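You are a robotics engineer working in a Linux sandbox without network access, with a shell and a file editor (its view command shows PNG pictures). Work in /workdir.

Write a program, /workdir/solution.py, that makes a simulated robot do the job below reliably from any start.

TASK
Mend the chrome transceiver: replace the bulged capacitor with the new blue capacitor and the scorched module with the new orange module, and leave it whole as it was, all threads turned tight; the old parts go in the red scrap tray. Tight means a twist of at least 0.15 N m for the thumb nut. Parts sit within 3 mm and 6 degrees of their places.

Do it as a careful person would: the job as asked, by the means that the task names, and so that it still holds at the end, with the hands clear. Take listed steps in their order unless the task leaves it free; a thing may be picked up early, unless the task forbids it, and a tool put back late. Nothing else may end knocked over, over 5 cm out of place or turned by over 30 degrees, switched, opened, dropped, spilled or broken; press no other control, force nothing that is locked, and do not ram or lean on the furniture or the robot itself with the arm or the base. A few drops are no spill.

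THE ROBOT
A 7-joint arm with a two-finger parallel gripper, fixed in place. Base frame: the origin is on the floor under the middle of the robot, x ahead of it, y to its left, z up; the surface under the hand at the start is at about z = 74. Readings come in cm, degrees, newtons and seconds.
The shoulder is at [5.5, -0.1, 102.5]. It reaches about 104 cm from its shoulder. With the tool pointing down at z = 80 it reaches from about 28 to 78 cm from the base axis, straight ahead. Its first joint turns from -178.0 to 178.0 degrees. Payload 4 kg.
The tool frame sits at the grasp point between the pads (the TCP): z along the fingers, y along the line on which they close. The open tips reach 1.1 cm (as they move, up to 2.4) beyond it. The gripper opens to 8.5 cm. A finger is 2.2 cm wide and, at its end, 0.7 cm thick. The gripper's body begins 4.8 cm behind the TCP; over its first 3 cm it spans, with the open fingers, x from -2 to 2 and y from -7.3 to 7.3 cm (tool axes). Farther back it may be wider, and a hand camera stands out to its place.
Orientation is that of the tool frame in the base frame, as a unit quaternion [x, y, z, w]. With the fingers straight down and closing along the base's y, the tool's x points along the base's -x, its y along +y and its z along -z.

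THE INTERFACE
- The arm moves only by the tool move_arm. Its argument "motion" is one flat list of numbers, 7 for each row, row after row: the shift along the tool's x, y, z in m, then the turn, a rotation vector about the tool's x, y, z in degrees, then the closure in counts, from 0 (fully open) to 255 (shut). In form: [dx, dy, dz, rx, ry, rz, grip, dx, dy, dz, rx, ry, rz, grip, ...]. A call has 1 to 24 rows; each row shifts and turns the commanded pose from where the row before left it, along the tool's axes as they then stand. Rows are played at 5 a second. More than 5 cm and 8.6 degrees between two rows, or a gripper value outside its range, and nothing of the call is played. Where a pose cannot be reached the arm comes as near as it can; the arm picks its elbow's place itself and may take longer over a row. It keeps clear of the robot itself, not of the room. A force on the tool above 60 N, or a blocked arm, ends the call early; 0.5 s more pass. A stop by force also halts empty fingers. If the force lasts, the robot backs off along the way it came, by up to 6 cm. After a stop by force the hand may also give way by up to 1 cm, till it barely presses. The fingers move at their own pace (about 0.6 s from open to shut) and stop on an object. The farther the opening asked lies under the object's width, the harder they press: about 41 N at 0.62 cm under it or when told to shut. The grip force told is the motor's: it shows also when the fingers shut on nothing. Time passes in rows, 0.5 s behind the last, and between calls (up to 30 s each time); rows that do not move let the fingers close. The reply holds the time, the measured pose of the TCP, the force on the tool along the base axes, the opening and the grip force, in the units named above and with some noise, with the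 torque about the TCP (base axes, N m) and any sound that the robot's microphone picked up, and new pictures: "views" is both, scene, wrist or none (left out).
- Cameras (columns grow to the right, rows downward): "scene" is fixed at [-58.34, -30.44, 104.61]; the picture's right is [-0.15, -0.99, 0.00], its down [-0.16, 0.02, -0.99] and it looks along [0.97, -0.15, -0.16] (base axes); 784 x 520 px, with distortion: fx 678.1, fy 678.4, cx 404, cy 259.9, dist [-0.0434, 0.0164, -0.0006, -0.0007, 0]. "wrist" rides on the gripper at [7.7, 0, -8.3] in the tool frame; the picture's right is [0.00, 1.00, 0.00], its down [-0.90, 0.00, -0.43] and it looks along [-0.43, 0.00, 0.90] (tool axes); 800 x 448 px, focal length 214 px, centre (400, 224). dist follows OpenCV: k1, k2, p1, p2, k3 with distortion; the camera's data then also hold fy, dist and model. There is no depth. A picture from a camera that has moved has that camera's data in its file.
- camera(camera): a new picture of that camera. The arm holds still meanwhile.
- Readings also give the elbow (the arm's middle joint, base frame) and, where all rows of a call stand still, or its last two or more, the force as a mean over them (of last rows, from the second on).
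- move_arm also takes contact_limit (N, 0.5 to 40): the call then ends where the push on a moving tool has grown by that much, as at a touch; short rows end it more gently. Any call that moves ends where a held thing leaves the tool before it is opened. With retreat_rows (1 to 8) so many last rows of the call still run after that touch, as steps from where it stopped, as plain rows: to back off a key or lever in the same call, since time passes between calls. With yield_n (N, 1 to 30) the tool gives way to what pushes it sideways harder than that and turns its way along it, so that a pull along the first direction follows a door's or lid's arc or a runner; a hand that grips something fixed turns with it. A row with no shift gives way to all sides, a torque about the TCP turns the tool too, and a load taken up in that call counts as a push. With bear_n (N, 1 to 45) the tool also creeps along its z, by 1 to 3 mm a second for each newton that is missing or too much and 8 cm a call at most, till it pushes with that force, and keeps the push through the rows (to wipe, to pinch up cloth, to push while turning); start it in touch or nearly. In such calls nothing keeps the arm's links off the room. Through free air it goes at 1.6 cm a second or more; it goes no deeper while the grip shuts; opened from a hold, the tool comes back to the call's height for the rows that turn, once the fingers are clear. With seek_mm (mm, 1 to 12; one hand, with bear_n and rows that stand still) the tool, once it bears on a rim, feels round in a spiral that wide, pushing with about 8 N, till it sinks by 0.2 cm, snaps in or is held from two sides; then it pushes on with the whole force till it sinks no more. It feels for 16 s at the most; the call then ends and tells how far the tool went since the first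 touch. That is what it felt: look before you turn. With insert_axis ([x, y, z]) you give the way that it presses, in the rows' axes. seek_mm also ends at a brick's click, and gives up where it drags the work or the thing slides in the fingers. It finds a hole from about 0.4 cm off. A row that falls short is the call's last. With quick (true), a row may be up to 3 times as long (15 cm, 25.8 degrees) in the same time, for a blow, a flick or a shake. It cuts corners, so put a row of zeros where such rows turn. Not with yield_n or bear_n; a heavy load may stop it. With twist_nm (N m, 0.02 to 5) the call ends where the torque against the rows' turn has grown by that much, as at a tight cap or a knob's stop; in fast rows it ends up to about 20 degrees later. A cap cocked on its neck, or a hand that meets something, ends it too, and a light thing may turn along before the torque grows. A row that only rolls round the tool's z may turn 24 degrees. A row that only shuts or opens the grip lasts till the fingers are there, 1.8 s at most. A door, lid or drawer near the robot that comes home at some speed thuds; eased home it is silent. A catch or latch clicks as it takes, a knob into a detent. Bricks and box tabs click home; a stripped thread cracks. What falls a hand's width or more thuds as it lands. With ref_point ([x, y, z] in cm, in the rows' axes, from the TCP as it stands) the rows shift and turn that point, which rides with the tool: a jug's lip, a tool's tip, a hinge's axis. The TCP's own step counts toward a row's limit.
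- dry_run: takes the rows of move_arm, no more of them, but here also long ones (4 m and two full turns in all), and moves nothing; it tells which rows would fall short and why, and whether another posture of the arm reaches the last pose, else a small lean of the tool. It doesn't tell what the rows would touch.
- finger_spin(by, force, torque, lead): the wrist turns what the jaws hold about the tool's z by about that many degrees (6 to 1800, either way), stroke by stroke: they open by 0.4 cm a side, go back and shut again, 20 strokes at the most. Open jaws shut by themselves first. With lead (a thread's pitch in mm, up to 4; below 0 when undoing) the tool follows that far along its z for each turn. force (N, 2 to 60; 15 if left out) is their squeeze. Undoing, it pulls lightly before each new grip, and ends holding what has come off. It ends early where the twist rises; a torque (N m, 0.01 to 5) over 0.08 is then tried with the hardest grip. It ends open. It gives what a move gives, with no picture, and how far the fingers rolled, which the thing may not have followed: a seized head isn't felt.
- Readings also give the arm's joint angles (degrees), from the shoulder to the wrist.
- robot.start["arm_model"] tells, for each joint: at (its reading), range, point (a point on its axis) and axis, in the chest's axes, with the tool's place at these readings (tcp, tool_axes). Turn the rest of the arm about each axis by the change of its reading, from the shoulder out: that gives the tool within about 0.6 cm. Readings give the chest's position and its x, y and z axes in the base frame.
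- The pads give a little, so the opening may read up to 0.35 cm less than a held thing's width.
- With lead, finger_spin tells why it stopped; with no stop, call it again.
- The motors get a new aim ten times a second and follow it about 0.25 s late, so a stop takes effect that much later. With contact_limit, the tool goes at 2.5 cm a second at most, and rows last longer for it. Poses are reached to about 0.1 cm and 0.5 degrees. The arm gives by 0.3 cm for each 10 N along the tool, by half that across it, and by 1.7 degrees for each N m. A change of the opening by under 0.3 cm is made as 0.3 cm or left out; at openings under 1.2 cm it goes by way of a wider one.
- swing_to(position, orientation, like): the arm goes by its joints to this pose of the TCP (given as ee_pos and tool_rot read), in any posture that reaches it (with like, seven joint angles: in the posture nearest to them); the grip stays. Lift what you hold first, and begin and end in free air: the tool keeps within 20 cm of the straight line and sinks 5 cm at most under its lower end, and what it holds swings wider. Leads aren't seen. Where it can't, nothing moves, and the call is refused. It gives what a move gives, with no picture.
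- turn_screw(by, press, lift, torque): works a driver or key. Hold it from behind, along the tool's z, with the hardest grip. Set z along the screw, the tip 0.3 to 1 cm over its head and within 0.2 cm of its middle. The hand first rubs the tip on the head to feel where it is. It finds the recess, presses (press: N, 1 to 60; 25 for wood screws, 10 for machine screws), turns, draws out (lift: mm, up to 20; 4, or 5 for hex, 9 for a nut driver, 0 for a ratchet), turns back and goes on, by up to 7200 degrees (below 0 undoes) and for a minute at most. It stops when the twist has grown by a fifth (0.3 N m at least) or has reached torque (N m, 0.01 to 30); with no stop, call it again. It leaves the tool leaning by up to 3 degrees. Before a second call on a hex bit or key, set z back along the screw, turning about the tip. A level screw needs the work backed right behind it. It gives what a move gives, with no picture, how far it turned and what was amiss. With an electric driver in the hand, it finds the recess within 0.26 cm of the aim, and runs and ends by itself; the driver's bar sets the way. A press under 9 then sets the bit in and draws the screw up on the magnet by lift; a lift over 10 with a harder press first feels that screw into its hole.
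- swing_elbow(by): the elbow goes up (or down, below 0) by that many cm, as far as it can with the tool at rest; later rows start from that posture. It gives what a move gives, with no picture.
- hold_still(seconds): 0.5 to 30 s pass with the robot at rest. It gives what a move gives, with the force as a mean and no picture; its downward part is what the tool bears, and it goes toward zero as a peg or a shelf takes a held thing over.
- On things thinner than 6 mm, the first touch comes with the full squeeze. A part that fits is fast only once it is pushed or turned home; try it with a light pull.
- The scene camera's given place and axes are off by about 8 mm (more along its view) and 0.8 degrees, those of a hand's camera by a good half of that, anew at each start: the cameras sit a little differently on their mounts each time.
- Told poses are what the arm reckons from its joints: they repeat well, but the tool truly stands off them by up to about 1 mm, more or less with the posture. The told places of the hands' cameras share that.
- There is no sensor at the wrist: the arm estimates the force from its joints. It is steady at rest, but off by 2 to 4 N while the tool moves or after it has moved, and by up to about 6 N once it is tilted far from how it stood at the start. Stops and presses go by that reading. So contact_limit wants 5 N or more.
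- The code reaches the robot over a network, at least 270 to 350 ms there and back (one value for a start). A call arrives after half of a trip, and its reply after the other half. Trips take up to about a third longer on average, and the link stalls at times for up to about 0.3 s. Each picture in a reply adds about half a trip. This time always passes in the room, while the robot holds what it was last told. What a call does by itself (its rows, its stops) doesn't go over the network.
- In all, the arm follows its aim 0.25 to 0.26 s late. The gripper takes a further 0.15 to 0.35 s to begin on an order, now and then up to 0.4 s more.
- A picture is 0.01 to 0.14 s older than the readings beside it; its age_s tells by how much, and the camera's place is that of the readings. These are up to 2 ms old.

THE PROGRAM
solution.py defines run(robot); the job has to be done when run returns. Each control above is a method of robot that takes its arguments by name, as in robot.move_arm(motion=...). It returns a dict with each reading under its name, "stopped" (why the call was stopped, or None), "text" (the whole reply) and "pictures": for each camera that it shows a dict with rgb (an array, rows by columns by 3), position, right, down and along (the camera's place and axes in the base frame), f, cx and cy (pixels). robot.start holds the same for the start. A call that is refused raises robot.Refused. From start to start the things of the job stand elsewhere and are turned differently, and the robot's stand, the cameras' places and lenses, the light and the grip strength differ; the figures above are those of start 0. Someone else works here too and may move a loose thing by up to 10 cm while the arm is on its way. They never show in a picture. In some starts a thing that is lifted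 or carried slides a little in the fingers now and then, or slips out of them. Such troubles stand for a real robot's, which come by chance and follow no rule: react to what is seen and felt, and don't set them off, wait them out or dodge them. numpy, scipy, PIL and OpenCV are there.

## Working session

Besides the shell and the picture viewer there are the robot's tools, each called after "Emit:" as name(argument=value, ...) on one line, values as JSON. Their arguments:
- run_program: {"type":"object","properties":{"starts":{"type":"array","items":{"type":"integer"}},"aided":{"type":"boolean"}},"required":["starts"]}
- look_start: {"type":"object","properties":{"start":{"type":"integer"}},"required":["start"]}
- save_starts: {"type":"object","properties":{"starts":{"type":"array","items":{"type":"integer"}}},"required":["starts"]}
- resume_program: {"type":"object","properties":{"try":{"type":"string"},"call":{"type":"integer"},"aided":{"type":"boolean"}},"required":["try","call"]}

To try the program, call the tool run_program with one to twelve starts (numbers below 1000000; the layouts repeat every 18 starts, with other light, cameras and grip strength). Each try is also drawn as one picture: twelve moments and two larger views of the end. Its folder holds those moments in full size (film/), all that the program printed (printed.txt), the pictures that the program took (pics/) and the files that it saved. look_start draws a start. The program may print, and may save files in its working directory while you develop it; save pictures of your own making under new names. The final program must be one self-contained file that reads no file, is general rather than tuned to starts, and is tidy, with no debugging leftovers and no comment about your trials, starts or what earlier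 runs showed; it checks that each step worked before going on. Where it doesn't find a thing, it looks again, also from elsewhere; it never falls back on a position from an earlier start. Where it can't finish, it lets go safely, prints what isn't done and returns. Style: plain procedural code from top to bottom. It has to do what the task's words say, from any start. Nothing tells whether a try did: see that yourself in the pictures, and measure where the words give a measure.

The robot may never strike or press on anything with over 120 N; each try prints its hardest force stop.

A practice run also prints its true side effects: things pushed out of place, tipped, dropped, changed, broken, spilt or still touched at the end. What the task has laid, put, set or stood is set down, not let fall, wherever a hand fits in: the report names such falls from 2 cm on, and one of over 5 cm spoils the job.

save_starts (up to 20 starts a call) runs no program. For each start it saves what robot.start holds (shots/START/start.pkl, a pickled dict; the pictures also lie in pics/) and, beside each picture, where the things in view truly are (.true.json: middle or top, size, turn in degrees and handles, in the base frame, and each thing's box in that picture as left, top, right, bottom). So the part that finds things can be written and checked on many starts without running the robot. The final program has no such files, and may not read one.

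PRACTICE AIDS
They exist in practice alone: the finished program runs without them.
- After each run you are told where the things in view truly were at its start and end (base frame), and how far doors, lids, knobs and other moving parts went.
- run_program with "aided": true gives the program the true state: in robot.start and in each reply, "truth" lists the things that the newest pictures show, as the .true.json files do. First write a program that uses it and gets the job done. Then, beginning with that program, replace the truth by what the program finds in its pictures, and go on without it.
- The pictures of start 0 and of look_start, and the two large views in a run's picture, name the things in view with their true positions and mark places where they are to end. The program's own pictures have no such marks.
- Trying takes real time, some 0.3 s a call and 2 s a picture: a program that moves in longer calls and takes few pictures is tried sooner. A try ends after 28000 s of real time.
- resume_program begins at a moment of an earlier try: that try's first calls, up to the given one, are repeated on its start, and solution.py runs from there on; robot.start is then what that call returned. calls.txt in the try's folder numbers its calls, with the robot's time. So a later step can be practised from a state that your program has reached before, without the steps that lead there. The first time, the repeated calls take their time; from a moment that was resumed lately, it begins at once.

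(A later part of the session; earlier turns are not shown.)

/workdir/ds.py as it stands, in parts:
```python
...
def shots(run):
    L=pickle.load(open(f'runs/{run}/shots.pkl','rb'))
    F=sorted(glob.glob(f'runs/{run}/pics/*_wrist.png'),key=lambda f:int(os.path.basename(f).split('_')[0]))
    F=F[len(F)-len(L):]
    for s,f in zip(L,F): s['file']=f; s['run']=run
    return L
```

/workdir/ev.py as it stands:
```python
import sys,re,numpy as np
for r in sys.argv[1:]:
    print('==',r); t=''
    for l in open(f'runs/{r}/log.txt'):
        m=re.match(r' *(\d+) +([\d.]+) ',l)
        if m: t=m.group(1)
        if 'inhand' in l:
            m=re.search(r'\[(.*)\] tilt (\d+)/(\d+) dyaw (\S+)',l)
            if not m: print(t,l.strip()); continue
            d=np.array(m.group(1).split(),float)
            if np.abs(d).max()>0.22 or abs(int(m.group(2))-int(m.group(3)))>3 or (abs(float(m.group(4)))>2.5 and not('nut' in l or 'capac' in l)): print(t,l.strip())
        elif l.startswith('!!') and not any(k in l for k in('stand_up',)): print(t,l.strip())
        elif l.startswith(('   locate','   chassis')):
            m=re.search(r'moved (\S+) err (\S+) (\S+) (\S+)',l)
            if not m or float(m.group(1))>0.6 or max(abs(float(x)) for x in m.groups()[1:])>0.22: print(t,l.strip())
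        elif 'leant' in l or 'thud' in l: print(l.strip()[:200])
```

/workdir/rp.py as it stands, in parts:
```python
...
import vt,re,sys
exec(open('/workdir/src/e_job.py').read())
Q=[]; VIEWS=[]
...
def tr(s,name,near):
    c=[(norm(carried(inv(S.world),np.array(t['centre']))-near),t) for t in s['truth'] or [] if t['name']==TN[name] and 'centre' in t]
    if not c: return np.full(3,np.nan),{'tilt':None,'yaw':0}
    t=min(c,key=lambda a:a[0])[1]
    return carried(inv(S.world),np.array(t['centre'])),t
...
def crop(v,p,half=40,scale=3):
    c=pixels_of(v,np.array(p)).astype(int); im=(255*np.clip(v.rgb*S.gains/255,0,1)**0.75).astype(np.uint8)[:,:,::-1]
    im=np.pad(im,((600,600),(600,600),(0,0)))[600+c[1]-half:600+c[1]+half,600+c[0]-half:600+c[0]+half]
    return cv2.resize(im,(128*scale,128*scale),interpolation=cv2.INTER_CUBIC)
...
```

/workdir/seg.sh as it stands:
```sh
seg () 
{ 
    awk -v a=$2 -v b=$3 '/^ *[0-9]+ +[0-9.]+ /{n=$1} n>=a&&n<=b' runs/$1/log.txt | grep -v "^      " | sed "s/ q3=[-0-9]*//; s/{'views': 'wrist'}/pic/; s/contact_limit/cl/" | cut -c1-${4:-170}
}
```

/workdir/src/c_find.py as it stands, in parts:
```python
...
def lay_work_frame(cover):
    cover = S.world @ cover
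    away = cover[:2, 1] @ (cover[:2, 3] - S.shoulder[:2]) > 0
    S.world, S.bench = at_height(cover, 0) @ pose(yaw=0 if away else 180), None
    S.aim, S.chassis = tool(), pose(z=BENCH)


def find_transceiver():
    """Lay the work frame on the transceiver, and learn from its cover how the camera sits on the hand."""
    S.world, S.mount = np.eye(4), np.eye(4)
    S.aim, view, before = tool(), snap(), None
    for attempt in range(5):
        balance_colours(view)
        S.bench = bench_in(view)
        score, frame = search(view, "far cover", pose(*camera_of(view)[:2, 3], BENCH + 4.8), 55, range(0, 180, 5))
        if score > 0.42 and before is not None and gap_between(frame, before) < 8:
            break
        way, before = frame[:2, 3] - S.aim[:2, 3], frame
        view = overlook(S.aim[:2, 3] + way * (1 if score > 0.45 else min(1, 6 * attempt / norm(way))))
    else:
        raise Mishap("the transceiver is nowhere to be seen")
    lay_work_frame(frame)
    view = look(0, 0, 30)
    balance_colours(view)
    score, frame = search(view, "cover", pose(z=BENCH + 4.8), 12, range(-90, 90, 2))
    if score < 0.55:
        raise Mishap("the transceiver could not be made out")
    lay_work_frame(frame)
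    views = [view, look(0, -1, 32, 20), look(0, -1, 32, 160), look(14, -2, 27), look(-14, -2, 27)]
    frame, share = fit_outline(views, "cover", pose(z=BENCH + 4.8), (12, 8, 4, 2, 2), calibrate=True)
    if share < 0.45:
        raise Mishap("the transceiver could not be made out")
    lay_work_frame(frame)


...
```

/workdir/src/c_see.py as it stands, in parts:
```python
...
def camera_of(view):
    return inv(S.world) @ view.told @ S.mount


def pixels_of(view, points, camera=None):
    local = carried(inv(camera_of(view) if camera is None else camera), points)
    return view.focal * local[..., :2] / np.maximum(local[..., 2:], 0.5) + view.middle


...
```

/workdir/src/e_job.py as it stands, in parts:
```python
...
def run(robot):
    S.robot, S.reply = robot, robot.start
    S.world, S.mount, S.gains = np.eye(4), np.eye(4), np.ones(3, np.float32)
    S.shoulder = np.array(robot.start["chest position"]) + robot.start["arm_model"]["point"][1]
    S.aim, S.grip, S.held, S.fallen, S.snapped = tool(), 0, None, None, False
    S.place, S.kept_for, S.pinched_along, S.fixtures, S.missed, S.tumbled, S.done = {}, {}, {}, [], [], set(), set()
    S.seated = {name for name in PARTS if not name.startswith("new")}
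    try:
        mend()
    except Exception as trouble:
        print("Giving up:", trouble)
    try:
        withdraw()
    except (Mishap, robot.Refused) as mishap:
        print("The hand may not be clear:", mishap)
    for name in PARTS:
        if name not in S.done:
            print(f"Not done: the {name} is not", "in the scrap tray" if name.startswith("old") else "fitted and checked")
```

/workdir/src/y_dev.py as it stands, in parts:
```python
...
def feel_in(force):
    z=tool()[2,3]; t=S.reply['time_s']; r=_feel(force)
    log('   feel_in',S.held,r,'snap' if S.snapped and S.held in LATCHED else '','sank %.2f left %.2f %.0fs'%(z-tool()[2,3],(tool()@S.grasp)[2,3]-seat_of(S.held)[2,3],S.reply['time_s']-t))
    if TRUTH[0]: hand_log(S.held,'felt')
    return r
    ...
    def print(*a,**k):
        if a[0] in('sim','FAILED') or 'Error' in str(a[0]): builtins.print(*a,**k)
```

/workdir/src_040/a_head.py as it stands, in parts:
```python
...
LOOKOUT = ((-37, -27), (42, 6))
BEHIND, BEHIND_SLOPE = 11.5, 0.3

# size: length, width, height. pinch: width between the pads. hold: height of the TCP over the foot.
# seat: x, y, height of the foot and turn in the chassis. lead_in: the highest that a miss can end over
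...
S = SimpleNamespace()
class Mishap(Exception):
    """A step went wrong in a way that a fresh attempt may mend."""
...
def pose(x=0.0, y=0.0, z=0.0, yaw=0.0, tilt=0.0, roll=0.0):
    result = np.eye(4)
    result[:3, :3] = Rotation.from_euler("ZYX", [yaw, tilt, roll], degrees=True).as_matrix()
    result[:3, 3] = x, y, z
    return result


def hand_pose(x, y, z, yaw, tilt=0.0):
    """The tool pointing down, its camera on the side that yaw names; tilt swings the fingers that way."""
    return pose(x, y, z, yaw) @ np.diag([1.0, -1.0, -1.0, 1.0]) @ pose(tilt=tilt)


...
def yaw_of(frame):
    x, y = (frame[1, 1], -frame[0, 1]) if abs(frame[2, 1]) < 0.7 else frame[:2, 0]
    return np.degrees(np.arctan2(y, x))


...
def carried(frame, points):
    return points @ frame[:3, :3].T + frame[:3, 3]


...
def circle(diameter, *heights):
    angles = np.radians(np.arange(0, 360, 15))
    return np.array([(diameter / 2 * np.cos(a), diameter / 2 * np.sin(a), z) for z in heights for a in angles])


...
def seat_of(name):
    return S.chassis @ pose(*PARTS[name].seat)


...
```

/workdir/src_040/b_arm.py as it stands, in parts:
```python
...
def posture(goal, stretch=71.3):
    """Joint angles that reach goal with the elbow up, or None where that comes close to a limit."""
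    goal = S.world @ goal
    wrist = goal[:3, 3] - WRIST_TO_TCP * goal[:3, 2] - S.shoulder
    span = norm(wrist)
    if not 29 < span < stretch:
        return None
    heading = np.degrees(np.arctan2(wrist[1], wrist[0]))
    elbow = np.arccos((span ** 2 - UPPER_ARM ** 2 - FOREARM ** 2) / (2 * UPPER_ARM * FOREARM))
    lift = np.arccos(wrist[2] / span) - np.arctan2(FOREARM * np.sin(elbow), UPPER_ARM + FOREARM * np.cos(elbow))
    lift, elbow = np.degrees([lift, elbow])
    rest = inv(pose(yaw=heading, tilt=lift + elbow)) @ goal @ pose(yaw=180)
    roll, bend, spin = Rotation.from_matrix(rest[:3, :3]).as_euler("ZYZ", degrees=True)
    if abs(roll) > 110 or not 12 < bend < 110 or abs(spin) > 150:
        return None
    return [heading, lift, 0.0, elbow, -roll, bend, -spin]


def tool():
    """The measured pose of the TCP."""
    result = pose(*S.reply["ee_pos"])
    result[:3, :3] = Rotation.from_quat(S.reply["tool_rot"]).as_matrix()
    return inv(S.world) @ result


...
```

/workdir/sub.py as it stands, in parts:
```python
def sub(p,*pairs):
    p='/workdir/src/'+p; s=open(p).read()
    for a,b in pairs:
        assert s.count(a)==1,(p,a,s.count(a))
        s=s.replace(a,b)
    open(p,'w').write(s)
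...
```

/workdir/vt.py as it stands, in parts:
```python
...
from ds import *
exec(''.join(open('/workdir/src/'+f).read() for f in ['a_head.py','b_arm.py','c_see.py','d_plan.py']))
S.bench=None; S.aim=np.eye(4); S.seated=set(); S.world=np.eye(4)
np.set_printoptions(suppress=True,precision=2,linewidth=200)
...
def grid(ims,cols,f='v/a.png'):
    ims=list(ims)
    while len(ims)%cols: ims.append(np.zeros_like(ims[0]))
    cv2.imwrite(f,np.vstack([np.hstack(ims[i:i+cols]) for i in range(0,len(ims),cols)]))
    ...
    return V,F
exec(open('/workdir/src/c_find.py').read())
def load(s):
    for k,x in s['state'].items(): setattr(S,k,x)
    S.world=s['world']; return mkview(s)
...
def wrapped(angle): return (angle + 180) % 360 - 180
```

```bash
cd /workdir && python ev.py $(cd runs; ls -d 043_*) | grep -v "inhand \(felt\|hover\|lifted\)" | cut -c1-130; for d in runs/043_*; do echo $d $(grep -h "feel_top" $d/log.txt | awk '{print $NF}') $(grep -c "rose to the torque" $d/log.txt) $(grep -c "feel_in.*snap" $d/log.txt); done
```

```text
== 043_start135
190 locate can -3.95 -14.97 74.00 yaw -179.6 moved 0.1 err -0.05 0.28 0.05 dyaw 0.4 tilt 0/0
284 locate can -3.94 -14.98 74.00 yaw -179.6 moved 0.0 err -0.04 0.27 0.05 dyaw 0.4 tilt 0/0
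334 !! seize the cover slipped out of the fingers
334 !! take_up the cover slipped out of the fingers
334 !! install the cover slipped out of the fingers
338 locate-in cover -26.14 0.28 74.03 yaw 179.2 err -0.16 0.12 0.03 dyaw 0.2 tilt 0/0
399 chassis 0.05 0.09 74.00 yaw -0.0 moved 0.02 err -0.07 0.27 0.00 dyaw -0.1 tilt 0/0
407 chassis 0.03 0.12 74.00 yaw -0.0 moved 0.04 err -0.09 0.30 0.00 dyaw -0.1 tilt 0/0
419 chassis 0.04 0.10 74.00 yaw 0.0 moved 0.03 err -0.07 0.28 0.00 dyaw -0.0 tilt 0/0
442 chassis 0.06 0.09 74.00 yaw -0.0 moved 0.02 err -0.05 0.27 0.00 dyaw -0.1 tilt 0/0
== 043_start136
== 043_start137
47 locate new capacitor 29.28 -7.08 74.90 yaw 150.4 moved 0.0 err -0.17 0.23 -0.00 dyaw 0.6 tilt 90/90
133 locate left nut 28.13 -15.01 74.00 yaw 16.8 moved 0.1 err -0.04 0.26 0.05 dyaw -14.0 tilt 0/0
347 chassis -0.03 0.12 74.00 yaw 0.1 moved 0.13 err -0.24 0.17 -0.00 dyaw 0.3 tilt 0/0
394 locate left nut 28.14 -15.03 74.00 yaw -2.0 moved 0.0 err -0.03 0.24 0.05 dyaw -32.9 tilt 0/0
413 chassis 0.01 0.11 74.00 yaw -0.0 moved 0.04 err -0.13 0.23 -0.00 dyaw 0.1 tilt 0/0
== 043_start138
54 !! REFUSED swing_to it found no way there; nothing moved [ -22.   41.    0.  100.   83.   37. -123.] [-17.3, 54.8, 2.0, 62.9, 4
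== 043_start139
311 !! seize the fingers did not get the speaker
311 !! take_up the fingers did not get the speaker
311 !! install the fingers did not get the speaker
318 locate speaker -25.30 -16.25 74.00 yaw -179.1 moved 8.6 err 0.06 0.18 0.05 dyaw -0.1 tilt 0/0
364 chassis 0.06 0.11 74.00 yaw 0.0 moved 0.15 err 0.09 0.28 -0.00 dyaw 0.1 tilt 0/0
388 chassis 0.07 0.08 74.00 yaw -0.2 moved 0.03 err 0.10 0.25 -0.00 dyaw -0.2 tilt 0/0
396 chassis 0.10 0.07 74.00 yaw -0.2 moved 0.03 err 0.13 0.24 -0.00 dyaw -0.2 tilt 0/0
408 chassis 0.08 0.07 74.00 yaw -0.2 moved 0.02 err 0.11 0.24 -0.00 dyaw -0.1 tilt 0/0
431 chassis 0.07 0.09 74.00 yaw -0.2 moved 0.02 err 0.10 0.26 -0.00 dyaw -0.2 tilt 0/0
439 chassis 0.09 0.07 74.00 yaw -0.2 moved 0.02 err 0.12 0.24 -0.00 dyaw -0.2 tilt 0/0
== 043_start140
== 043_start141
23 locate tray 18.66 5.35 74.00 yaw 78.6 moved 0.2 err -0.01 0.34 0.00 dyaw 0.5 tilt 0/0
225 locate tray 18.62 5.25 74.00 yaw 78.5 moved 0.1 err -0.05 0.23 0.00 dyaw 0.5 tilt 0/0
244 locate tray 18.64 5.37 74.00 yaw 78.6 moved 0.1 err -0.03 0.35 0.00 dyaw 0.6 tilt 0/0
287 locate tray 18.65 5.34 74.00 yaw 78.5 moved 0.0 err -0.02 0.32 0.00 dyaw 0.5 tilt 0/0
306 locate tray 18.66 5.37 74.00 yaw 78.6 moved 0.0 err -0.01 0.35 0.00 dyaw 0.6 tilt 0/0
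320 1178.5 swing   1.62  -7.07  89.29 y  74 l  0 w0.00 F[-1 -1  0] q3=0  STOP heard: thud stopped: the held thing left the tool; t
320 !! snap_in the new module slipped out of the fingers
320 !! install the new module slipped out of the fingers
323 locate-in new module -1.55 1.77 76.00 yaw 129.8 err -0.28 -0.14 -0.00 dyaw -0.2 tilt 90/90
331 !! seize the new module had to be drawn into the open
331 !! recover the new module had to be drawn into the open
334 locate-in new module -1.10 0.67 76.00 yaw 129.6 err -0.32 -0.18 -0.00 dyaw 0.6 tilt 90/90
388 1370.5 swing -28.54 -15.85  89.05 y  30 l 55 w3.00 F[-1  1  0] q3=1   the forearm leant on something, up to 13 N
389 1371.7 move_ -28.66 -15.89  80.08 y  30 l 55 w3.00 F[-2  2  0] q3=0   the forearm leant on something, up to 15 N
392 1379.6 move_ -28.61 -15.87  89.16 y  30 l 55 w4.00 F[-1  2 -1] q3=0   the forearm leant on something, up to 11 N
393 1387.5 swing   0.01  -6.84  92.90 y  90 l  6 w4.00 F[-2 -1  1] q3=0   the forearm leant on something, up to 9 N
== 043_start142
161 !! take_out the speaker slipped out of the fingers
161 !! lay_aside the speaker slipped out of the fingers
165 locate-in speaker -3.97 1.20 77.80 yaw 90.2 err 0.03 0.11 0.05 dyaw 0.2 tilt 0/0
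345 !! seize the cover slipped out of the fingers
345 !! take_up the cover slipped out of the fingers
345 !! install the cover slipped out of the fingers
349 locate-in cover -26.12 5.14 74.02 yaw 179.9 err -0.04 0.13 0.02 dyaw -0.2 tilt 0/0
== 043_start143
53 !! seize the fingers did not get the new capacitor
53 !! take_up the fingers did not get the new capacitor
62 locate new capacitor 18.75 -16.11 74.90 yaw -156.8 moved 5.6 err -0.04 0.15 0.00 dyaw -1.0 tilt 90/90
446 chassis 0.00 0.07 74.00 yaw 0.1 moved 0.02 err -0.04 0.23 0.00 dyaw -0.0 tilt 0/0
runs/043_start135 0.02 -0.00 0.01 -0.00 2 3
runs/043_start136 -0.04 -0.01 -0.01 -0.02 2 3
runs/043_start137 -0.03 -0.01 -0.01 0.01 2 3
runs/043_start138 -0.04 -0.03 -0.03 -0.03 2 3
runs/043_start139 -0.01 -0.02 -0.02 -0.01 2 3
runs/043_start140 -0.02 -0.01 0.02 0.01 2 2
runs/043_start141 0.01 -0.00 -0.00 -0.00 2 3
runs/043_start142 0.01 -0.01 0.01 -0.00 2 3
runs/043_start143 -0.01 -0.02 -0.01 -0.03 2 3
```

```bash
cd /workdir && . seg.sh; seg 043_start141 378 398 190; grep -c "leant" runs/03[78]*/log.txt runs/04*/log.txt | grep -v ":0"; grep -n "snap" runs/043_start140/log.txt | cut -c1-200; ls runs/043_start141/pics | sed -n '1,3p'; python - <<'E'
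from rp import *
L=shots('043_start141'); s=[s for s in L if s['call']>=385][0]; load(s); print(s['call'],s['file'],carried(inv(S.world),S.shoulder), yaw_of(S.world))
E
```

```text
 378 1337.7 move_  15.56 -20.33  88.99 y  99 l  6 w3.40 F[-1 -1 -2] pic 
 379 1341.0 swing -13.78 -25.04  89.01 y  99 l  6 w3.40 F[0 0 1]  
 380 1342.3 move_ -13.75 -25.02  88.98 y  99 l  6 w3.40 F[0 0 1] pic 
   locate new module 1.17 -15.79 75.00 yaw -81.0 moved 0.0 err -0.09 0.01 0.00 dyaw 0.0 tilt 90/90
>> seize new module
>> free_spot new module
 381 1344.8 move_ -13.75 -25.03  88.99 y  99 l  6 w4.20 F[0 0 1]  
 382 1349.0 swing  -1.48 -16.20  89.03 y-171 l 35 w4.20 F[-2  1  0]  
 383 1350.2 move_  -1.43 -16.22  80.35 y-171 l 35 w4.20 F[-2  1  1]  
 384 1352.9 move_  -1.36 -16.15  76.89 y-171 l 35 w4.20 F[-1 -1  2] {'cl': 6} 
 385 1354.8 move_  -1.35 -16.19  76.91 y-171 l 35 w3.00 F[-1  0  2]  
 386 1356.5 move_  -1.43 -16.24  89.06 y-171 l 35 w3.00 F[-1 -1  0]  
>> park new module
>> free_spot new module
 387 1358.3 move_  -1.42 -16.26  89.00 y-171 l 35 w3.00 F[-1 -1  0] pic 
   inhand lifted new module [-0.1   0.11  0.06] tilt 90/90 dyaw 0.0 w 3.0
 388 1370.5 swing -28.54 -15.85  89.05 y  30 l 55 w3.00 F[-1  1  0]   the forearm leant on something, up to 13 N
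 389 1371.7 move_ -28.66 -15.89  80.08 y  30 l 55 w3.00 F[-2  2  0]   the forearm leant on something, up to 15 N
 390 1376.5 move_ -28.66 -15.97  76.68 y  30 l 55 w3.00 F[-2  0  1] {'cl': 6} STOP
   set_down new module 0.13
 391 1378.0 move_ -28.66 -15.97  76.68 y  30 l 55 w4.00 F[-2  0  1]  
 392 1379.6 move_ -28.61 -15.87  89.16 y  30 l 55 w4.00 F[-1  2 -1]   the forearm leant on something, up to 11 N
>> take_up new module
 393 1387.5 swing   0.01  -6.84  92.90 y  90 l  6 w4.00 F[-2 -1  1]   the forearm leant on something, up to 9 N
 394 1388.7 move_   0.01  -6.84  92.90 y  90 l  6 w4.00 F[-2 -1  1] pic 
   chassis -0.02 -0.02 74.00 yaw -0.0 moved 0.04 err -0.09 -0.02 0.00 dyaw -0.0 tilt 0/0
 395 1392.2 swing -32.02 -21.83  89.01 y  90 l  6 w4.00 F[-1 -2  0]  
 396 1393.5 move_ -31.99 -21.79  89.02 y  90 l  6 w4.00 F[-1 -2  0] pic 
 397 1396.0 swing -21.96 -21.69  89.01 y  90 l  6 w4.00 F[-1 -2  1]  
 398 1397.3 move_ -21.97 -21.69  88.99 y  90 l  6 w4.00 F[-1 -2  1] pic 
   locate new module -27.09 -14.96 74.00 yaw 119.9 moved 0.1 err -0.01 0.05 0.00 dyaw -0.1 tilt 0/0
>> seize new module
runs/043_start141/log.txt:4
492:>> snap_in new capacitor
501: 231  947.3 move_  -4.02   1.15  78.71 y-180 l  1 w1.81 F[ 0 -1  3] q3=-2 {'bear_n': 22, 'seek_mm': 3} STOP the tool went since the first touch: [-0.02, -0.12, -0.39] heard: snap
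502:   feel_in new capacitor True snap sank 0.40 left 0.02 4s
577:>> snap_in new module
586: 275 1048.5 move_   3.93   1.12  78.50 y 180 l  0 w2.00 F[-2  1  2] q3=-1 {'bear_n': 22, 'seek_mm': 3} STOP the tool went since the first touch: [-0.03, 0.0, -0.59] heard: snap
587:   feel_in new module True snap sank 0.63 left 0.00 6s
618:>> snap_in can
625: 295 1093.5 move_   4.01   1.13  78.82 y-180 l  0 w4.12 F[-1  1 -4] q3=-1 {'contact_limit': 6} STOP heard: snap
000_scene.json
000_scene.png
000_wrist.json
387 runs/043_start141/pics/435_wrist.png [ -3.67 -66.88 102.49] -135.02216491007997
```

View /workdir/runs/043_start141/film.png

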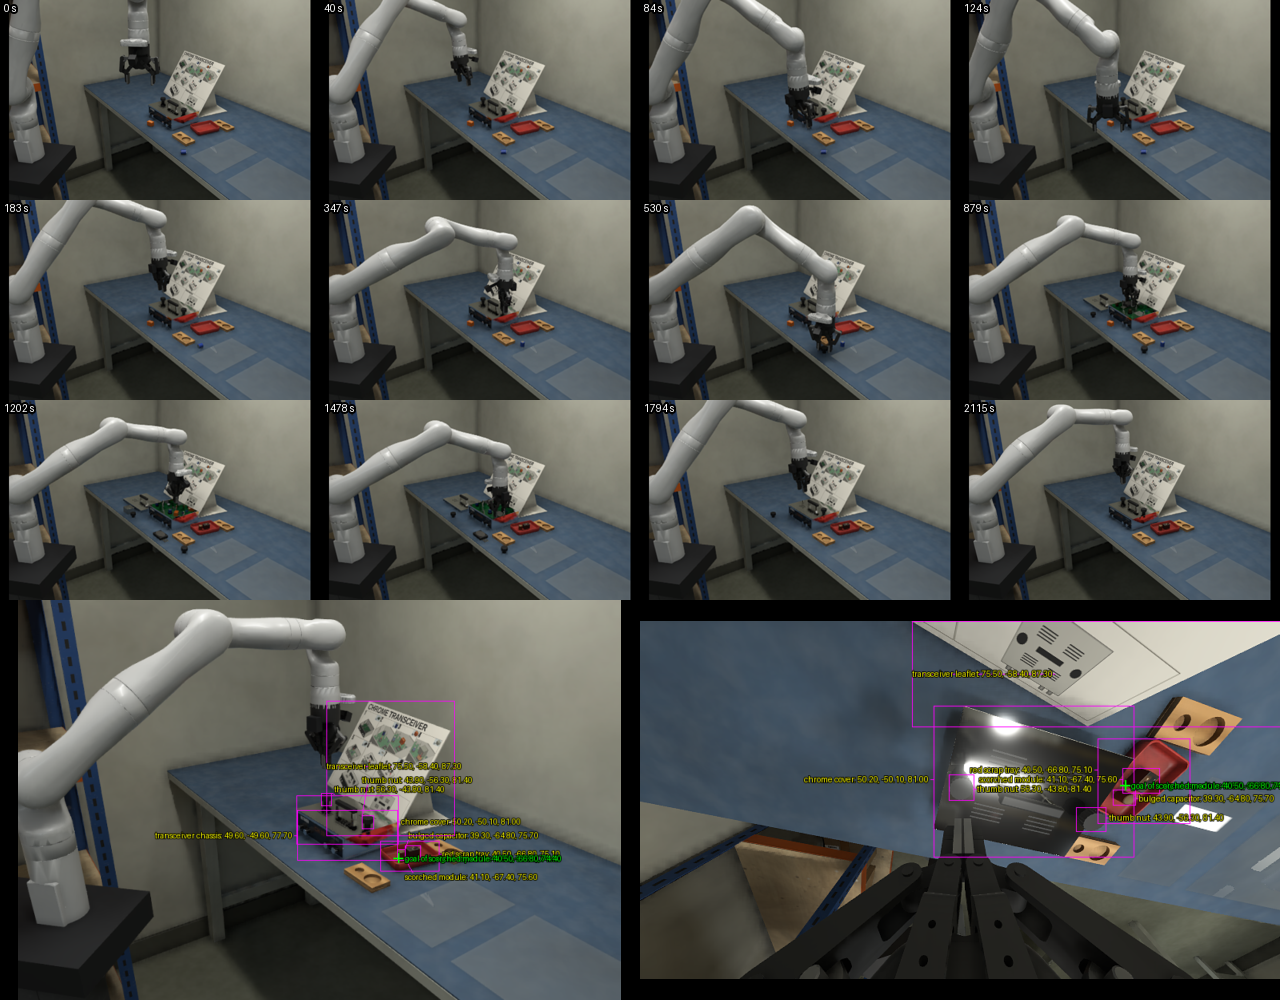

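```bash
cd /workdir && grep -H "leant" runs/*/log.txt | cut -c1-200 | awk -F: '{c[$1]++; if(c[$1]<=2) print}' | head -20; python - <<'E'
from rp import *
import glob,json
for run in sorted(glob.glob('runs/03[78]_start*')):
    L=shots(run[5:]); s=L[20]; load(s); print(run[-3:],carried(inv(S.world),S.shoulder)[:2],'%.0f'%yaw_of(S.world),end=' | ')
L=shots('043_start141'); ims=[]
for s in L:
    if s['call'] in (396,398) or (s['tag'].startswith(('survey','<listc')) and s['tool'][0,3]<-15): print(s['call'],s['tag'],s['file'],s['tool'][:3,3]); ims.append(cv2.imread(s['file']))
ims.append(np.pad(cv2.imread('runs/043_start141/pics/000_scene.png')[:448],((0,0),(0,16),(0,0))))
grid(ims,2)
E
```

```text
runs/016_start6/log.txt:  26   75.9 swing -35.46 -43.15  89.03 y  89 l  6 w8.51 F[1 2 0] q3=0  STOP the wrist leant on something, up to 47 N stopped: the arm was blocked; the commanded pose is now the
runs/016_start6/log.txt:  27   82.4 swing  22.03 -10.77 100.96 y  90 l  6 w8.51 F[ 0  2 -1] q3=1   the wrist leant on something, up to 9 N
runs/017_start3/log.txt:   8   31.9 swing  45.36   7.52 105.97 y  12 l  0 w8.52 F[ 1 -2 -1] q3=-1   the forearm leant on something, up to 53 N hardest press of base, trunk or arm so far: 53 N
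runs/017_start3/log.txt:   9   33.1 move_  45.35   7.53 105.97 y  12 l  0 w8.52 F[ 0 -2 -1] q3=-1 {'views': 'wrist'}  the forearm leant on something, up to 53 N hardest press of base, trunk or arm so 
runs/043_start141/log.txt: 388 1370.5 swing -28.54 -15.85  89.05 y  30 l 55 w3.00 F[-1  1  0] q3=1   the forearm leant on something, up to 13 N
runs/043_start141/log.txt: 389 1371.7 move_ -28.66 -15.89  80.08 y  30 l 55 w3.00 F[-2  2  0] q3=0   the forearm leant on something, up to 15 N
108 [ -8.61 -51.95] -135 | 109 [  1.19 -51.93] -135 | 110 [ -8.83 -61.25] -135 | 111 [ -8.93 -61.79] -135 | 112 [  9.3 -61.1] -45 | 113 [ -8.72 -66.36] -135 | 114 [ -3.9  -56.14] -135 | 115 [ -3.86 -51.9 ] -135 | 116 [  1.16 -61.84] -135 | 117 [ -3.87 -61.96] -135 | 118 [  1.16 -56.84] -135 | 119 [  9.38 -61.97] -45 | 120 [ -8.78 -61.67] -135 | 121 [ -9.17 -51.08] -135 | 122 [  9.59 -61.42] -45 | 123 [ -3.78 -66.21] -135 | 124 [ -3.75 -56.77] -135 | 125 [ -8.8  -51.04] -135 | 19 survey/mend runs/043_start141/pics/026_wrist.png [-21.99  -8.79 100.94]
396 measure/locate runs/043_start141/pics/444_wrist.png [-31.99 -21.79  89.02]
398 measure/locate runs/043_start141/pics/446_wrist.png [-21.97 -21.69  88.99]
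```

View /workdir/v/a.png

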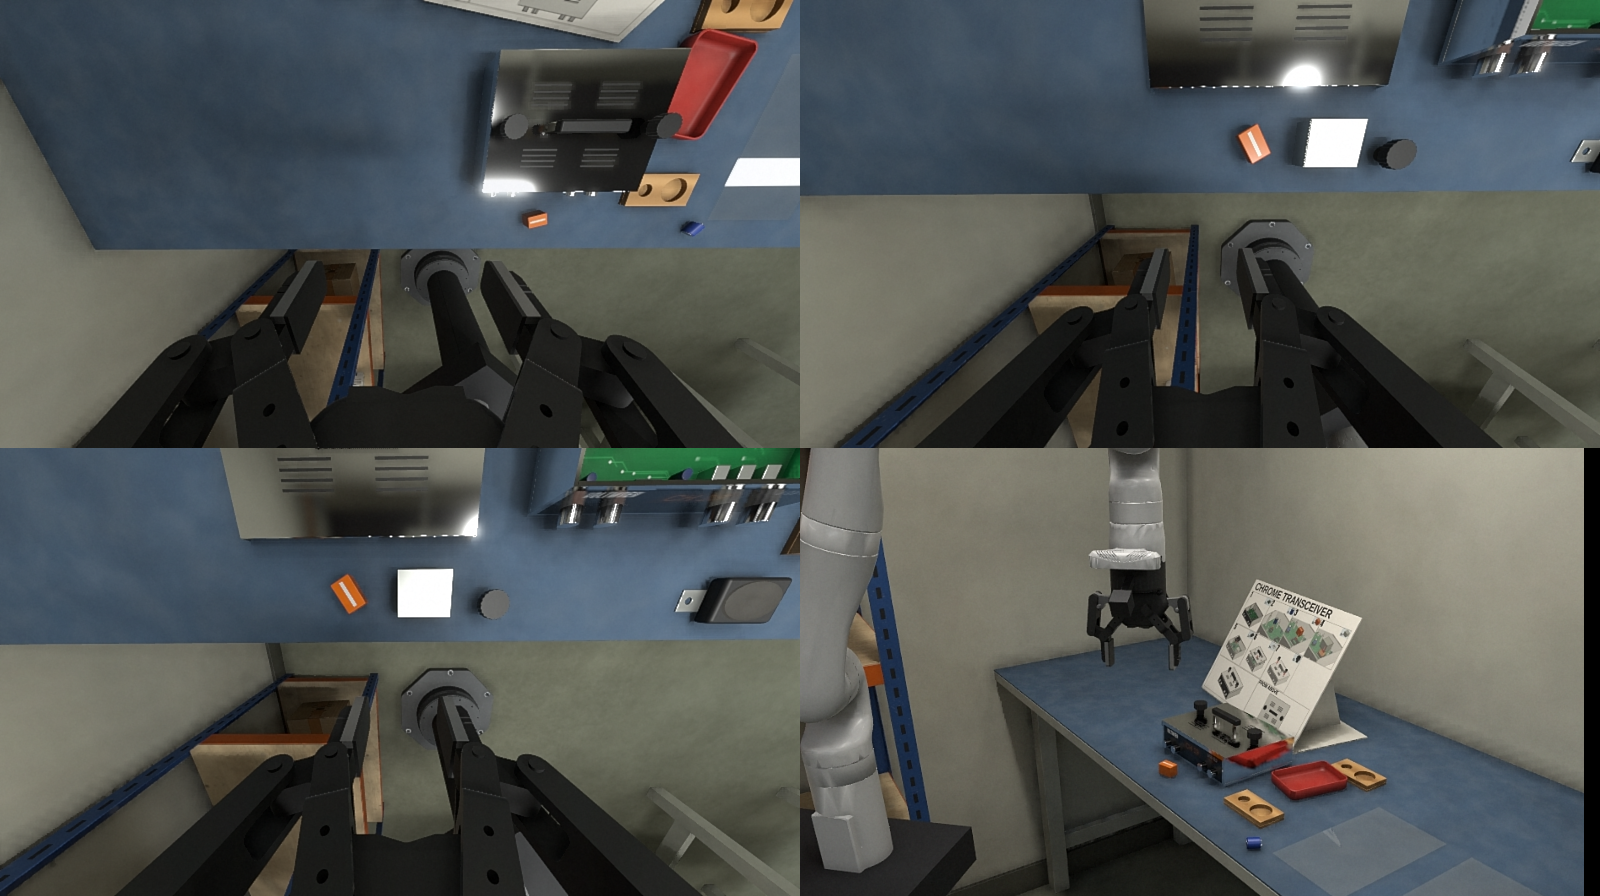

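```bash
cd /workdir && python - <<'E'
from rp import *
import glob
L=shots('043_start141')
def ground(v,px,z=0):
    C=camera_of(v); d=C[:3,:3]@np.array([*((np.array(px)-v.middle)/v.focal),1]); return C[:3,3]+d*(z-C[2,3])/d[2]
for call,pxs in ((396,[(395,226),(308,228),(476,250)]),(398,[(373,227),(282,228),(446,255)])):
    s=[s for s in L if s['call']==call][0]; v=load(s); print([ground(v,p)[:2] for p in pxs])
print(carried(inv(S.world),np.zeros(3)))
# arm points at the contact
for t in (55,-55):
    g=hand_pose(-28.54,-15.85,89,30,t); j=posture(g,73); print(t,g[:3,3]-30.95*g[:3,2],j and np.round(j))
ims=[]
for run in ('037_start108','037_start109','037_start110','037_start112','037_start113','037_start116','038_start119','038_start121'):
    L=shots(run); s=[s for s in L if s['tag'].startswith('survey') and s['tool'][0,3]<-15][0]; v=load(s); im=cv2.imread(s['file'])
    for x in range(-60,-10,10):
        for y in range(-80,-30,10):
            p=pixels_of(v,np.array([x,y,0.])).astype(int); cv2.circle(im,tuple(p),2,(0,255,255) if (x,y)!=(-30,-50) else (0,0,255),-1)
    p=pixels_of(v,np.array([[-30,-50,z] for z in (0,100.)])).astype(int); cv2.line(im,tuple(p[0]),tuple(p[1]),(0,0,255),1)
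    cv2.putText(im,run,(210,170),0,0.5,(255,255,255)); ims.append(cv2.resize(im[150:,200:600],None,fx=1.2,fy=1.2))
grid(ims,4)
E
```

```text
[array([-34.94, -52.04]), array([-77.72, -52.85]), array([  6.14, -65.35])]
[array([-35.72, -52.4 ]), array([-80.53, -52.67]), array([  1.07, -68.03])]
[  0.1  -70.86   0.  ]
55 [-50.5  -28.53 106.75] [   6.   57.    0.   70.   50.   84. -131.]
-55 [ -6.58  -3.17 106.75] [-42.  61.   0.  60. -47.  92. -50.]
```

View /workdir/v/a.png

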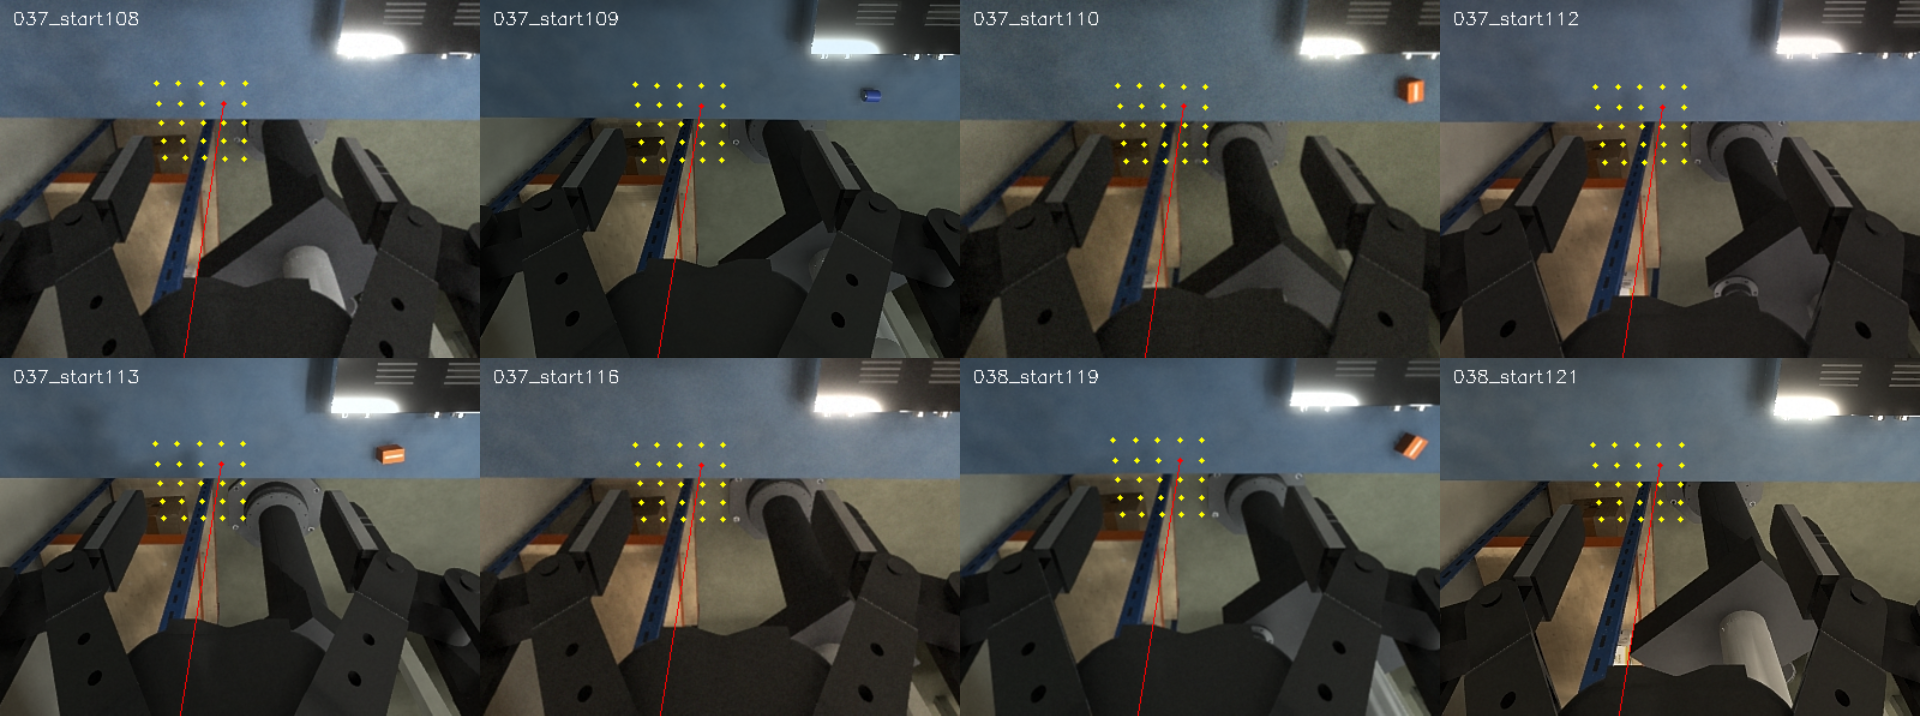

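```bash
cd /workdir && python - <<'E'
from sub import *
sub('a_head.py',('''BEHIND, BEHIND_SLOPE = 11.5, 0.3
''','''BEHIND, BEHIND_SLOPE = 11.5, 0.3
RACK_POST, RACK_ROOM = np.array([-35.0, -52.0, 0.0]), 12.0
'''))
sub('b_arm.py',('''or None where that comes close to a limit."""''','''or None where that comes close to a limit or the rack."""'''),
('''    span = norm(wrist)
    if not 29 < span < stretch:
        return None
    heading = np.degrees(np.arctan2(wrist[1], wrist[0]))
''','''    span, heading = norm(wrist), np.degrees(np.arctan2(wrist[1], wrist[0]))
    if not 29 < span < stretch or heading > S.leftmost:
        return None
'''))
sub('c_find.py',('''        raise Mishap("the transceiver could not be made out")
    lay_work_frame(frame)


def find_chassis''','''        raise Mishap("the transceiver could not be made out")
    lay_work_frame(frame)
    x, y, _ = carried(S.world, RACK_POST) - S.shoulder
    S.leftmost = np.degrees(np.arctan2(y, x) - np.arcsin(min(RACK_ROOM / np.hypot(x, y), 1)))


def find_chassis'''))
sub('e_job.py',('''    S.aim, S.grip, S.held, S.fallen, S.snapped = tool(), 0, None, None, False
''','''    S.aim, S.leftmost, S.grip, S.held, S.fallen, S.snapped = tool(), 180, 0, None, None, False
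'''))
E
sed -i 's/^S.bench=None; S.aim/S.leftmost=180; S.bench=None; S.aim/' vt.py
python - <<'E'
from rp import *
import glob
for run in sorted(glob.glob('runs/03[78]_start*')+glob.glob('runs/04[03]_start*')):
    L=shots(run[5:]); load(L[20]); sh=carried(inv(S.world),S.shoulder); best=(99,)
    for s in L[8:]:
        T=s['tool']; w=(T[:3,3]-30.95*T[:3,2]-sh)[:2]; w/=norm(w); r=(RACK_POST-sh)[:2]; d=w[0]*r[1]-w[1]*r[0]
        best=min(best,(round(d,1),s['call']))
    print(run[-3:],best[0],end=' | ')
E
./build.sh
```

```text
108 15.0 | 109 24.0 | 110 20.3 | 111 18.1 | 112 24.2 | 113 13.5 | 114 20.4 | 115 17.3 | 116 22.6 | 117 23.0 | 118 22.9 | 119 24.1 | 120 18.9 | 121 12.4 | 122 23.2 | 123 13.7 | 124 18.0 | 125 12.5 | 126 14.8 | 127 23.9 | 128 23.0 | 129 18.1 | 130 24.2 | 131 13.5 | 132 23.6 | 133 17.4 | 134 19.2 | 135 22.1 | 136 27.2 | 137 28.1 | 138 18.9 | 139 13.5 | 140 27.9 | 141 17.6 | 142 24.7 | 143 15.2 | 
```

```bash
cd /workdir && python - <<'E'
from rp import *
import glob
def first(L,n):
    for s in L:
        for t in s['truth'] or []:
            if t['name']==n and 'centre' in t: return t,s
def rel(t,s):
    ch=[c for c in s['truth'] if c['name']=='transceiver chassis' and 'centre' in c][0]
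    F=pose(*ch['centre'],ch['yaw']); return carried(inv(F),np.array(t['centre'])),t['yaw']-ch['yaw'],t['tilt']
def last(L,n):
    for s in L[::-1]:
        if not any(c['name']=='transceiver chassis' for c in s['truth'] or []): continue
        for t in s['truth'] or []:
            if t['name']==n and 'centre' in t: return t,s
for run in sorted(glob.glob('runs/043_start*')+glob.glob('runs/038_start*')):
    L=[s for s in shots(run[5:]) if any(c['name']=='transceiver chassis' for c in s['truth'] or [])]; out=[]
    for a,b in (('bulged capacitor','blue capacitor'),('scorched module','orange module'),('screening can',)*2,('loudspeaker',)*2,('chrome cover',)*2):
        p,y,_=rel(*first(L,a)); q,z,t=rel(*last(L,b)); out.append('%s %.2f %5.2f y%4.0f t%d'%(b[:4],norm((q-p)[:2]),(q-p)[2],wrapped(z-y),t))
    print(run[-3:],' | '.join(out))
print(first(L,'blue capacitor')[0]); print(first(L,'orange module')[0]); print(first(L,'bulged capacitor')[0])
E
```

```text
117 blue 0.14 -0.10 y  79 t0 | oran 0.10  0.00 y   0 t0 | scre 0.10  0.00 y   0 t0 | loud 0.14  0.00 y   0 t0 | chro 0.14  0.00 y   0 t0
118 blue 0.10 -0.10 y -90 t0 | oran 0.00  0.00 y   0 t1 | scre 0.00  0.00 y   0 t0 | loud 0.00  0.00 y   0 t0 | chro 0.14  0.00 y   0 t0
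119 blue 0.00 -0.10 y  80 t0 | oran 0.00  0.00 y-180 t0 | scre 0.00  0.00 y   0 t0 | loud 0.14  0.00 y   0 t0 | chro 0.10  0.00 y   0 t0
120 blue 0.10 -0.10 y 101 t0 | oran 0.10  0.00 y   0 t0 | scre 0.00  0.00 y   0 t0 | loud 0.00  0.00 y-180 t0 | chro 0.10  0.00 y   0 t0
121 blue 0.00 -0.10 y  84 t0 | oran 0.10  0.00 y-179 t1 | scre 0.00  0.00 y   0 t0 | loud 0.10  0.00 y   0 t0 | chro 0.10  0.00 y   0 t0
122 blue 0.10 -0.10 y  98 t0 | oran 0.10  0.00 y   1 t2 | scre 0.10  0.00 y   0 t0 | loud 0.10  0.00 y-180 t0 | chro 0.00  0.00 y   0 t0
123 blue 0.10 -0.10 y  76 t0 | oran 0.00  0.00 y   0 t0 | scre 0.00  0.00 y   0 t0 | loud 0.10  0.00 y   0 t0 | chro 0.00  0.00 y   0 t0
124 blue 0.10 -0.10 y -78 t0 | oran 0.10  0.00 y-180 t0 | scre 0.00  0.00 y   0 t0 | loud 0.10  0.00 y   0 t0 | chro 0.10  0.00 y   0 t0
125 blue 0.00 -0.10 y 114 t0 | oran 0.14  0.00 y 179 t0 | scre 0.00  0.00 y   0 t0 | loud 0.10  0.00 y-180 t0 | chro 0.10  0.00 y  -1 t0
135 blue 0.00 -0.10 y  78 t0 | oran 0.00  0.00 y   0 t2 | scre 0.00  0.00 y   0 t0 | loud 0.10  0.00 y   0 t0 | chro 0.14  0.00 y   0 t0
136 blue 0.00 -0.10 y  96 t0 | oran 0.00  0.00 y   0 t0 | scre 0.00  0.00 y   0 t0 | loud 0.10  0.00 y-180 t0 | chro 0.10  0.00 y   0 t0
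137 blue 0.00 -0.10 y  87 t0 | oran 0.14  0.00 y-180 t1 | scre 0.00  0.00 y   0 t0 | loud 0.10  0.00 y   0 t0 | chro 0.00  0.00 y   0 t0
138 blue 0.00 -0.10 y-100 t0 | oran 0.10  0.00 y   0 t0 | scre 0.10  0.00 y   0 t0 | loud 0.00  0.00 y   0 t0 | chro 0.10  0.00 y   0 t0
139 blue 0.10 -0.10 y  97 t0 | oran 0.14  0.00 y-180 t2 | scre 0.10  0.00 y   0 t0 | loud 0.14  0.00 y   0 t0 | chro 0.14  0.00 y   0 t0
140 blue 0.00 -0.10 y -96 t0 | oran 0.00  0.00 y  -1 t0 | scre 0.00  0.00 y   0 t0 | loud 0.10  0.00 y   0 t0 | chro 0.10  0.00 y   0 t0
141 blue 0.10 -0.10 y -86 t0 | oran 0.00  0.00 y-180 t0 | scre 0.00  0.00 y   0 t0 | loud 0.20  0.00 y-180 t0 | chro 0.10  0.00 y   0 t0
142 blue 0.13 -0.10 y 107 t0 | oran 0.04  0.00 y-180 t2 | scre 0.10  0.00 y   0 t0 | loud 0.14  0.00 y   0 t0 | chro 0.09  0.00 y   1 t0
143 blue 0.00 -0.10 y  80 t0 | oran 0.00  0.00 y-180 t0 | scre 0.10  0.00 y   0 t0 | loud 0.20  0.00 y   0 t0 | chro 0.14  0.00 y   0 t0
{'name': 'blue capacitor', 'centre': [8.8, -48.4, 74.9], 'size': [1.8, 1.8, 2.4], 'yaw': -106.0, 'tilt': 90, 'foot_top_z': [74.0, 75.8]}
{'name': 'orange module', 'centre': [14.7, -39.4, 75.2], 'size': [3.0, 2.0, 2.4], 'yaw': -67.0, 'tilt': 0, 'foot_top_z': [74.0, 76.4]}
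{'name': 'bulged capacitor', 'centre': [39.6, -41.0, 76.3], 'size': [1.8, 1.8, 2.6], 'yaw': -135.0, 'tilt': 0, 'foot_top_z': [75.0, 77.7]}
```

```bash
cd /workdir && python - <<'E'
from rp import *
import glob
ims=[]
for run in ('043_start135','043_start136','043_start137','043_start138','043_start140','043_start143'):
    L=shots(run)
    C=[s for s in L if s['name']=='new capacitor' and s['tag'].startswith(('measure','mark_up','colour'))]
    for s in C[:3]+C[-1:]:
        v=load(s); c,t=tr(s,'new capacitor',np.zeros(3)); ims.append(crop(v,c,22,2))
    s=[s for s in L if s['tag'].startswith('find_chassis') and 'old capacitor' in s['state']['done']][0]; v=load(s); ims.append(crop(v,seat_of('new capacitor')[:3,3],22,2))
    s=[s for s in L if s['tag'].startswith('find_chassis') and 'can' not in s['state']['seated']][0]; v=load(s); ims.append(crop(v,seat_of('new capacitor')[:3,3]+(0,0,1.5),22,2))
grid(ims,6)
E
```

```text
(no output)
```

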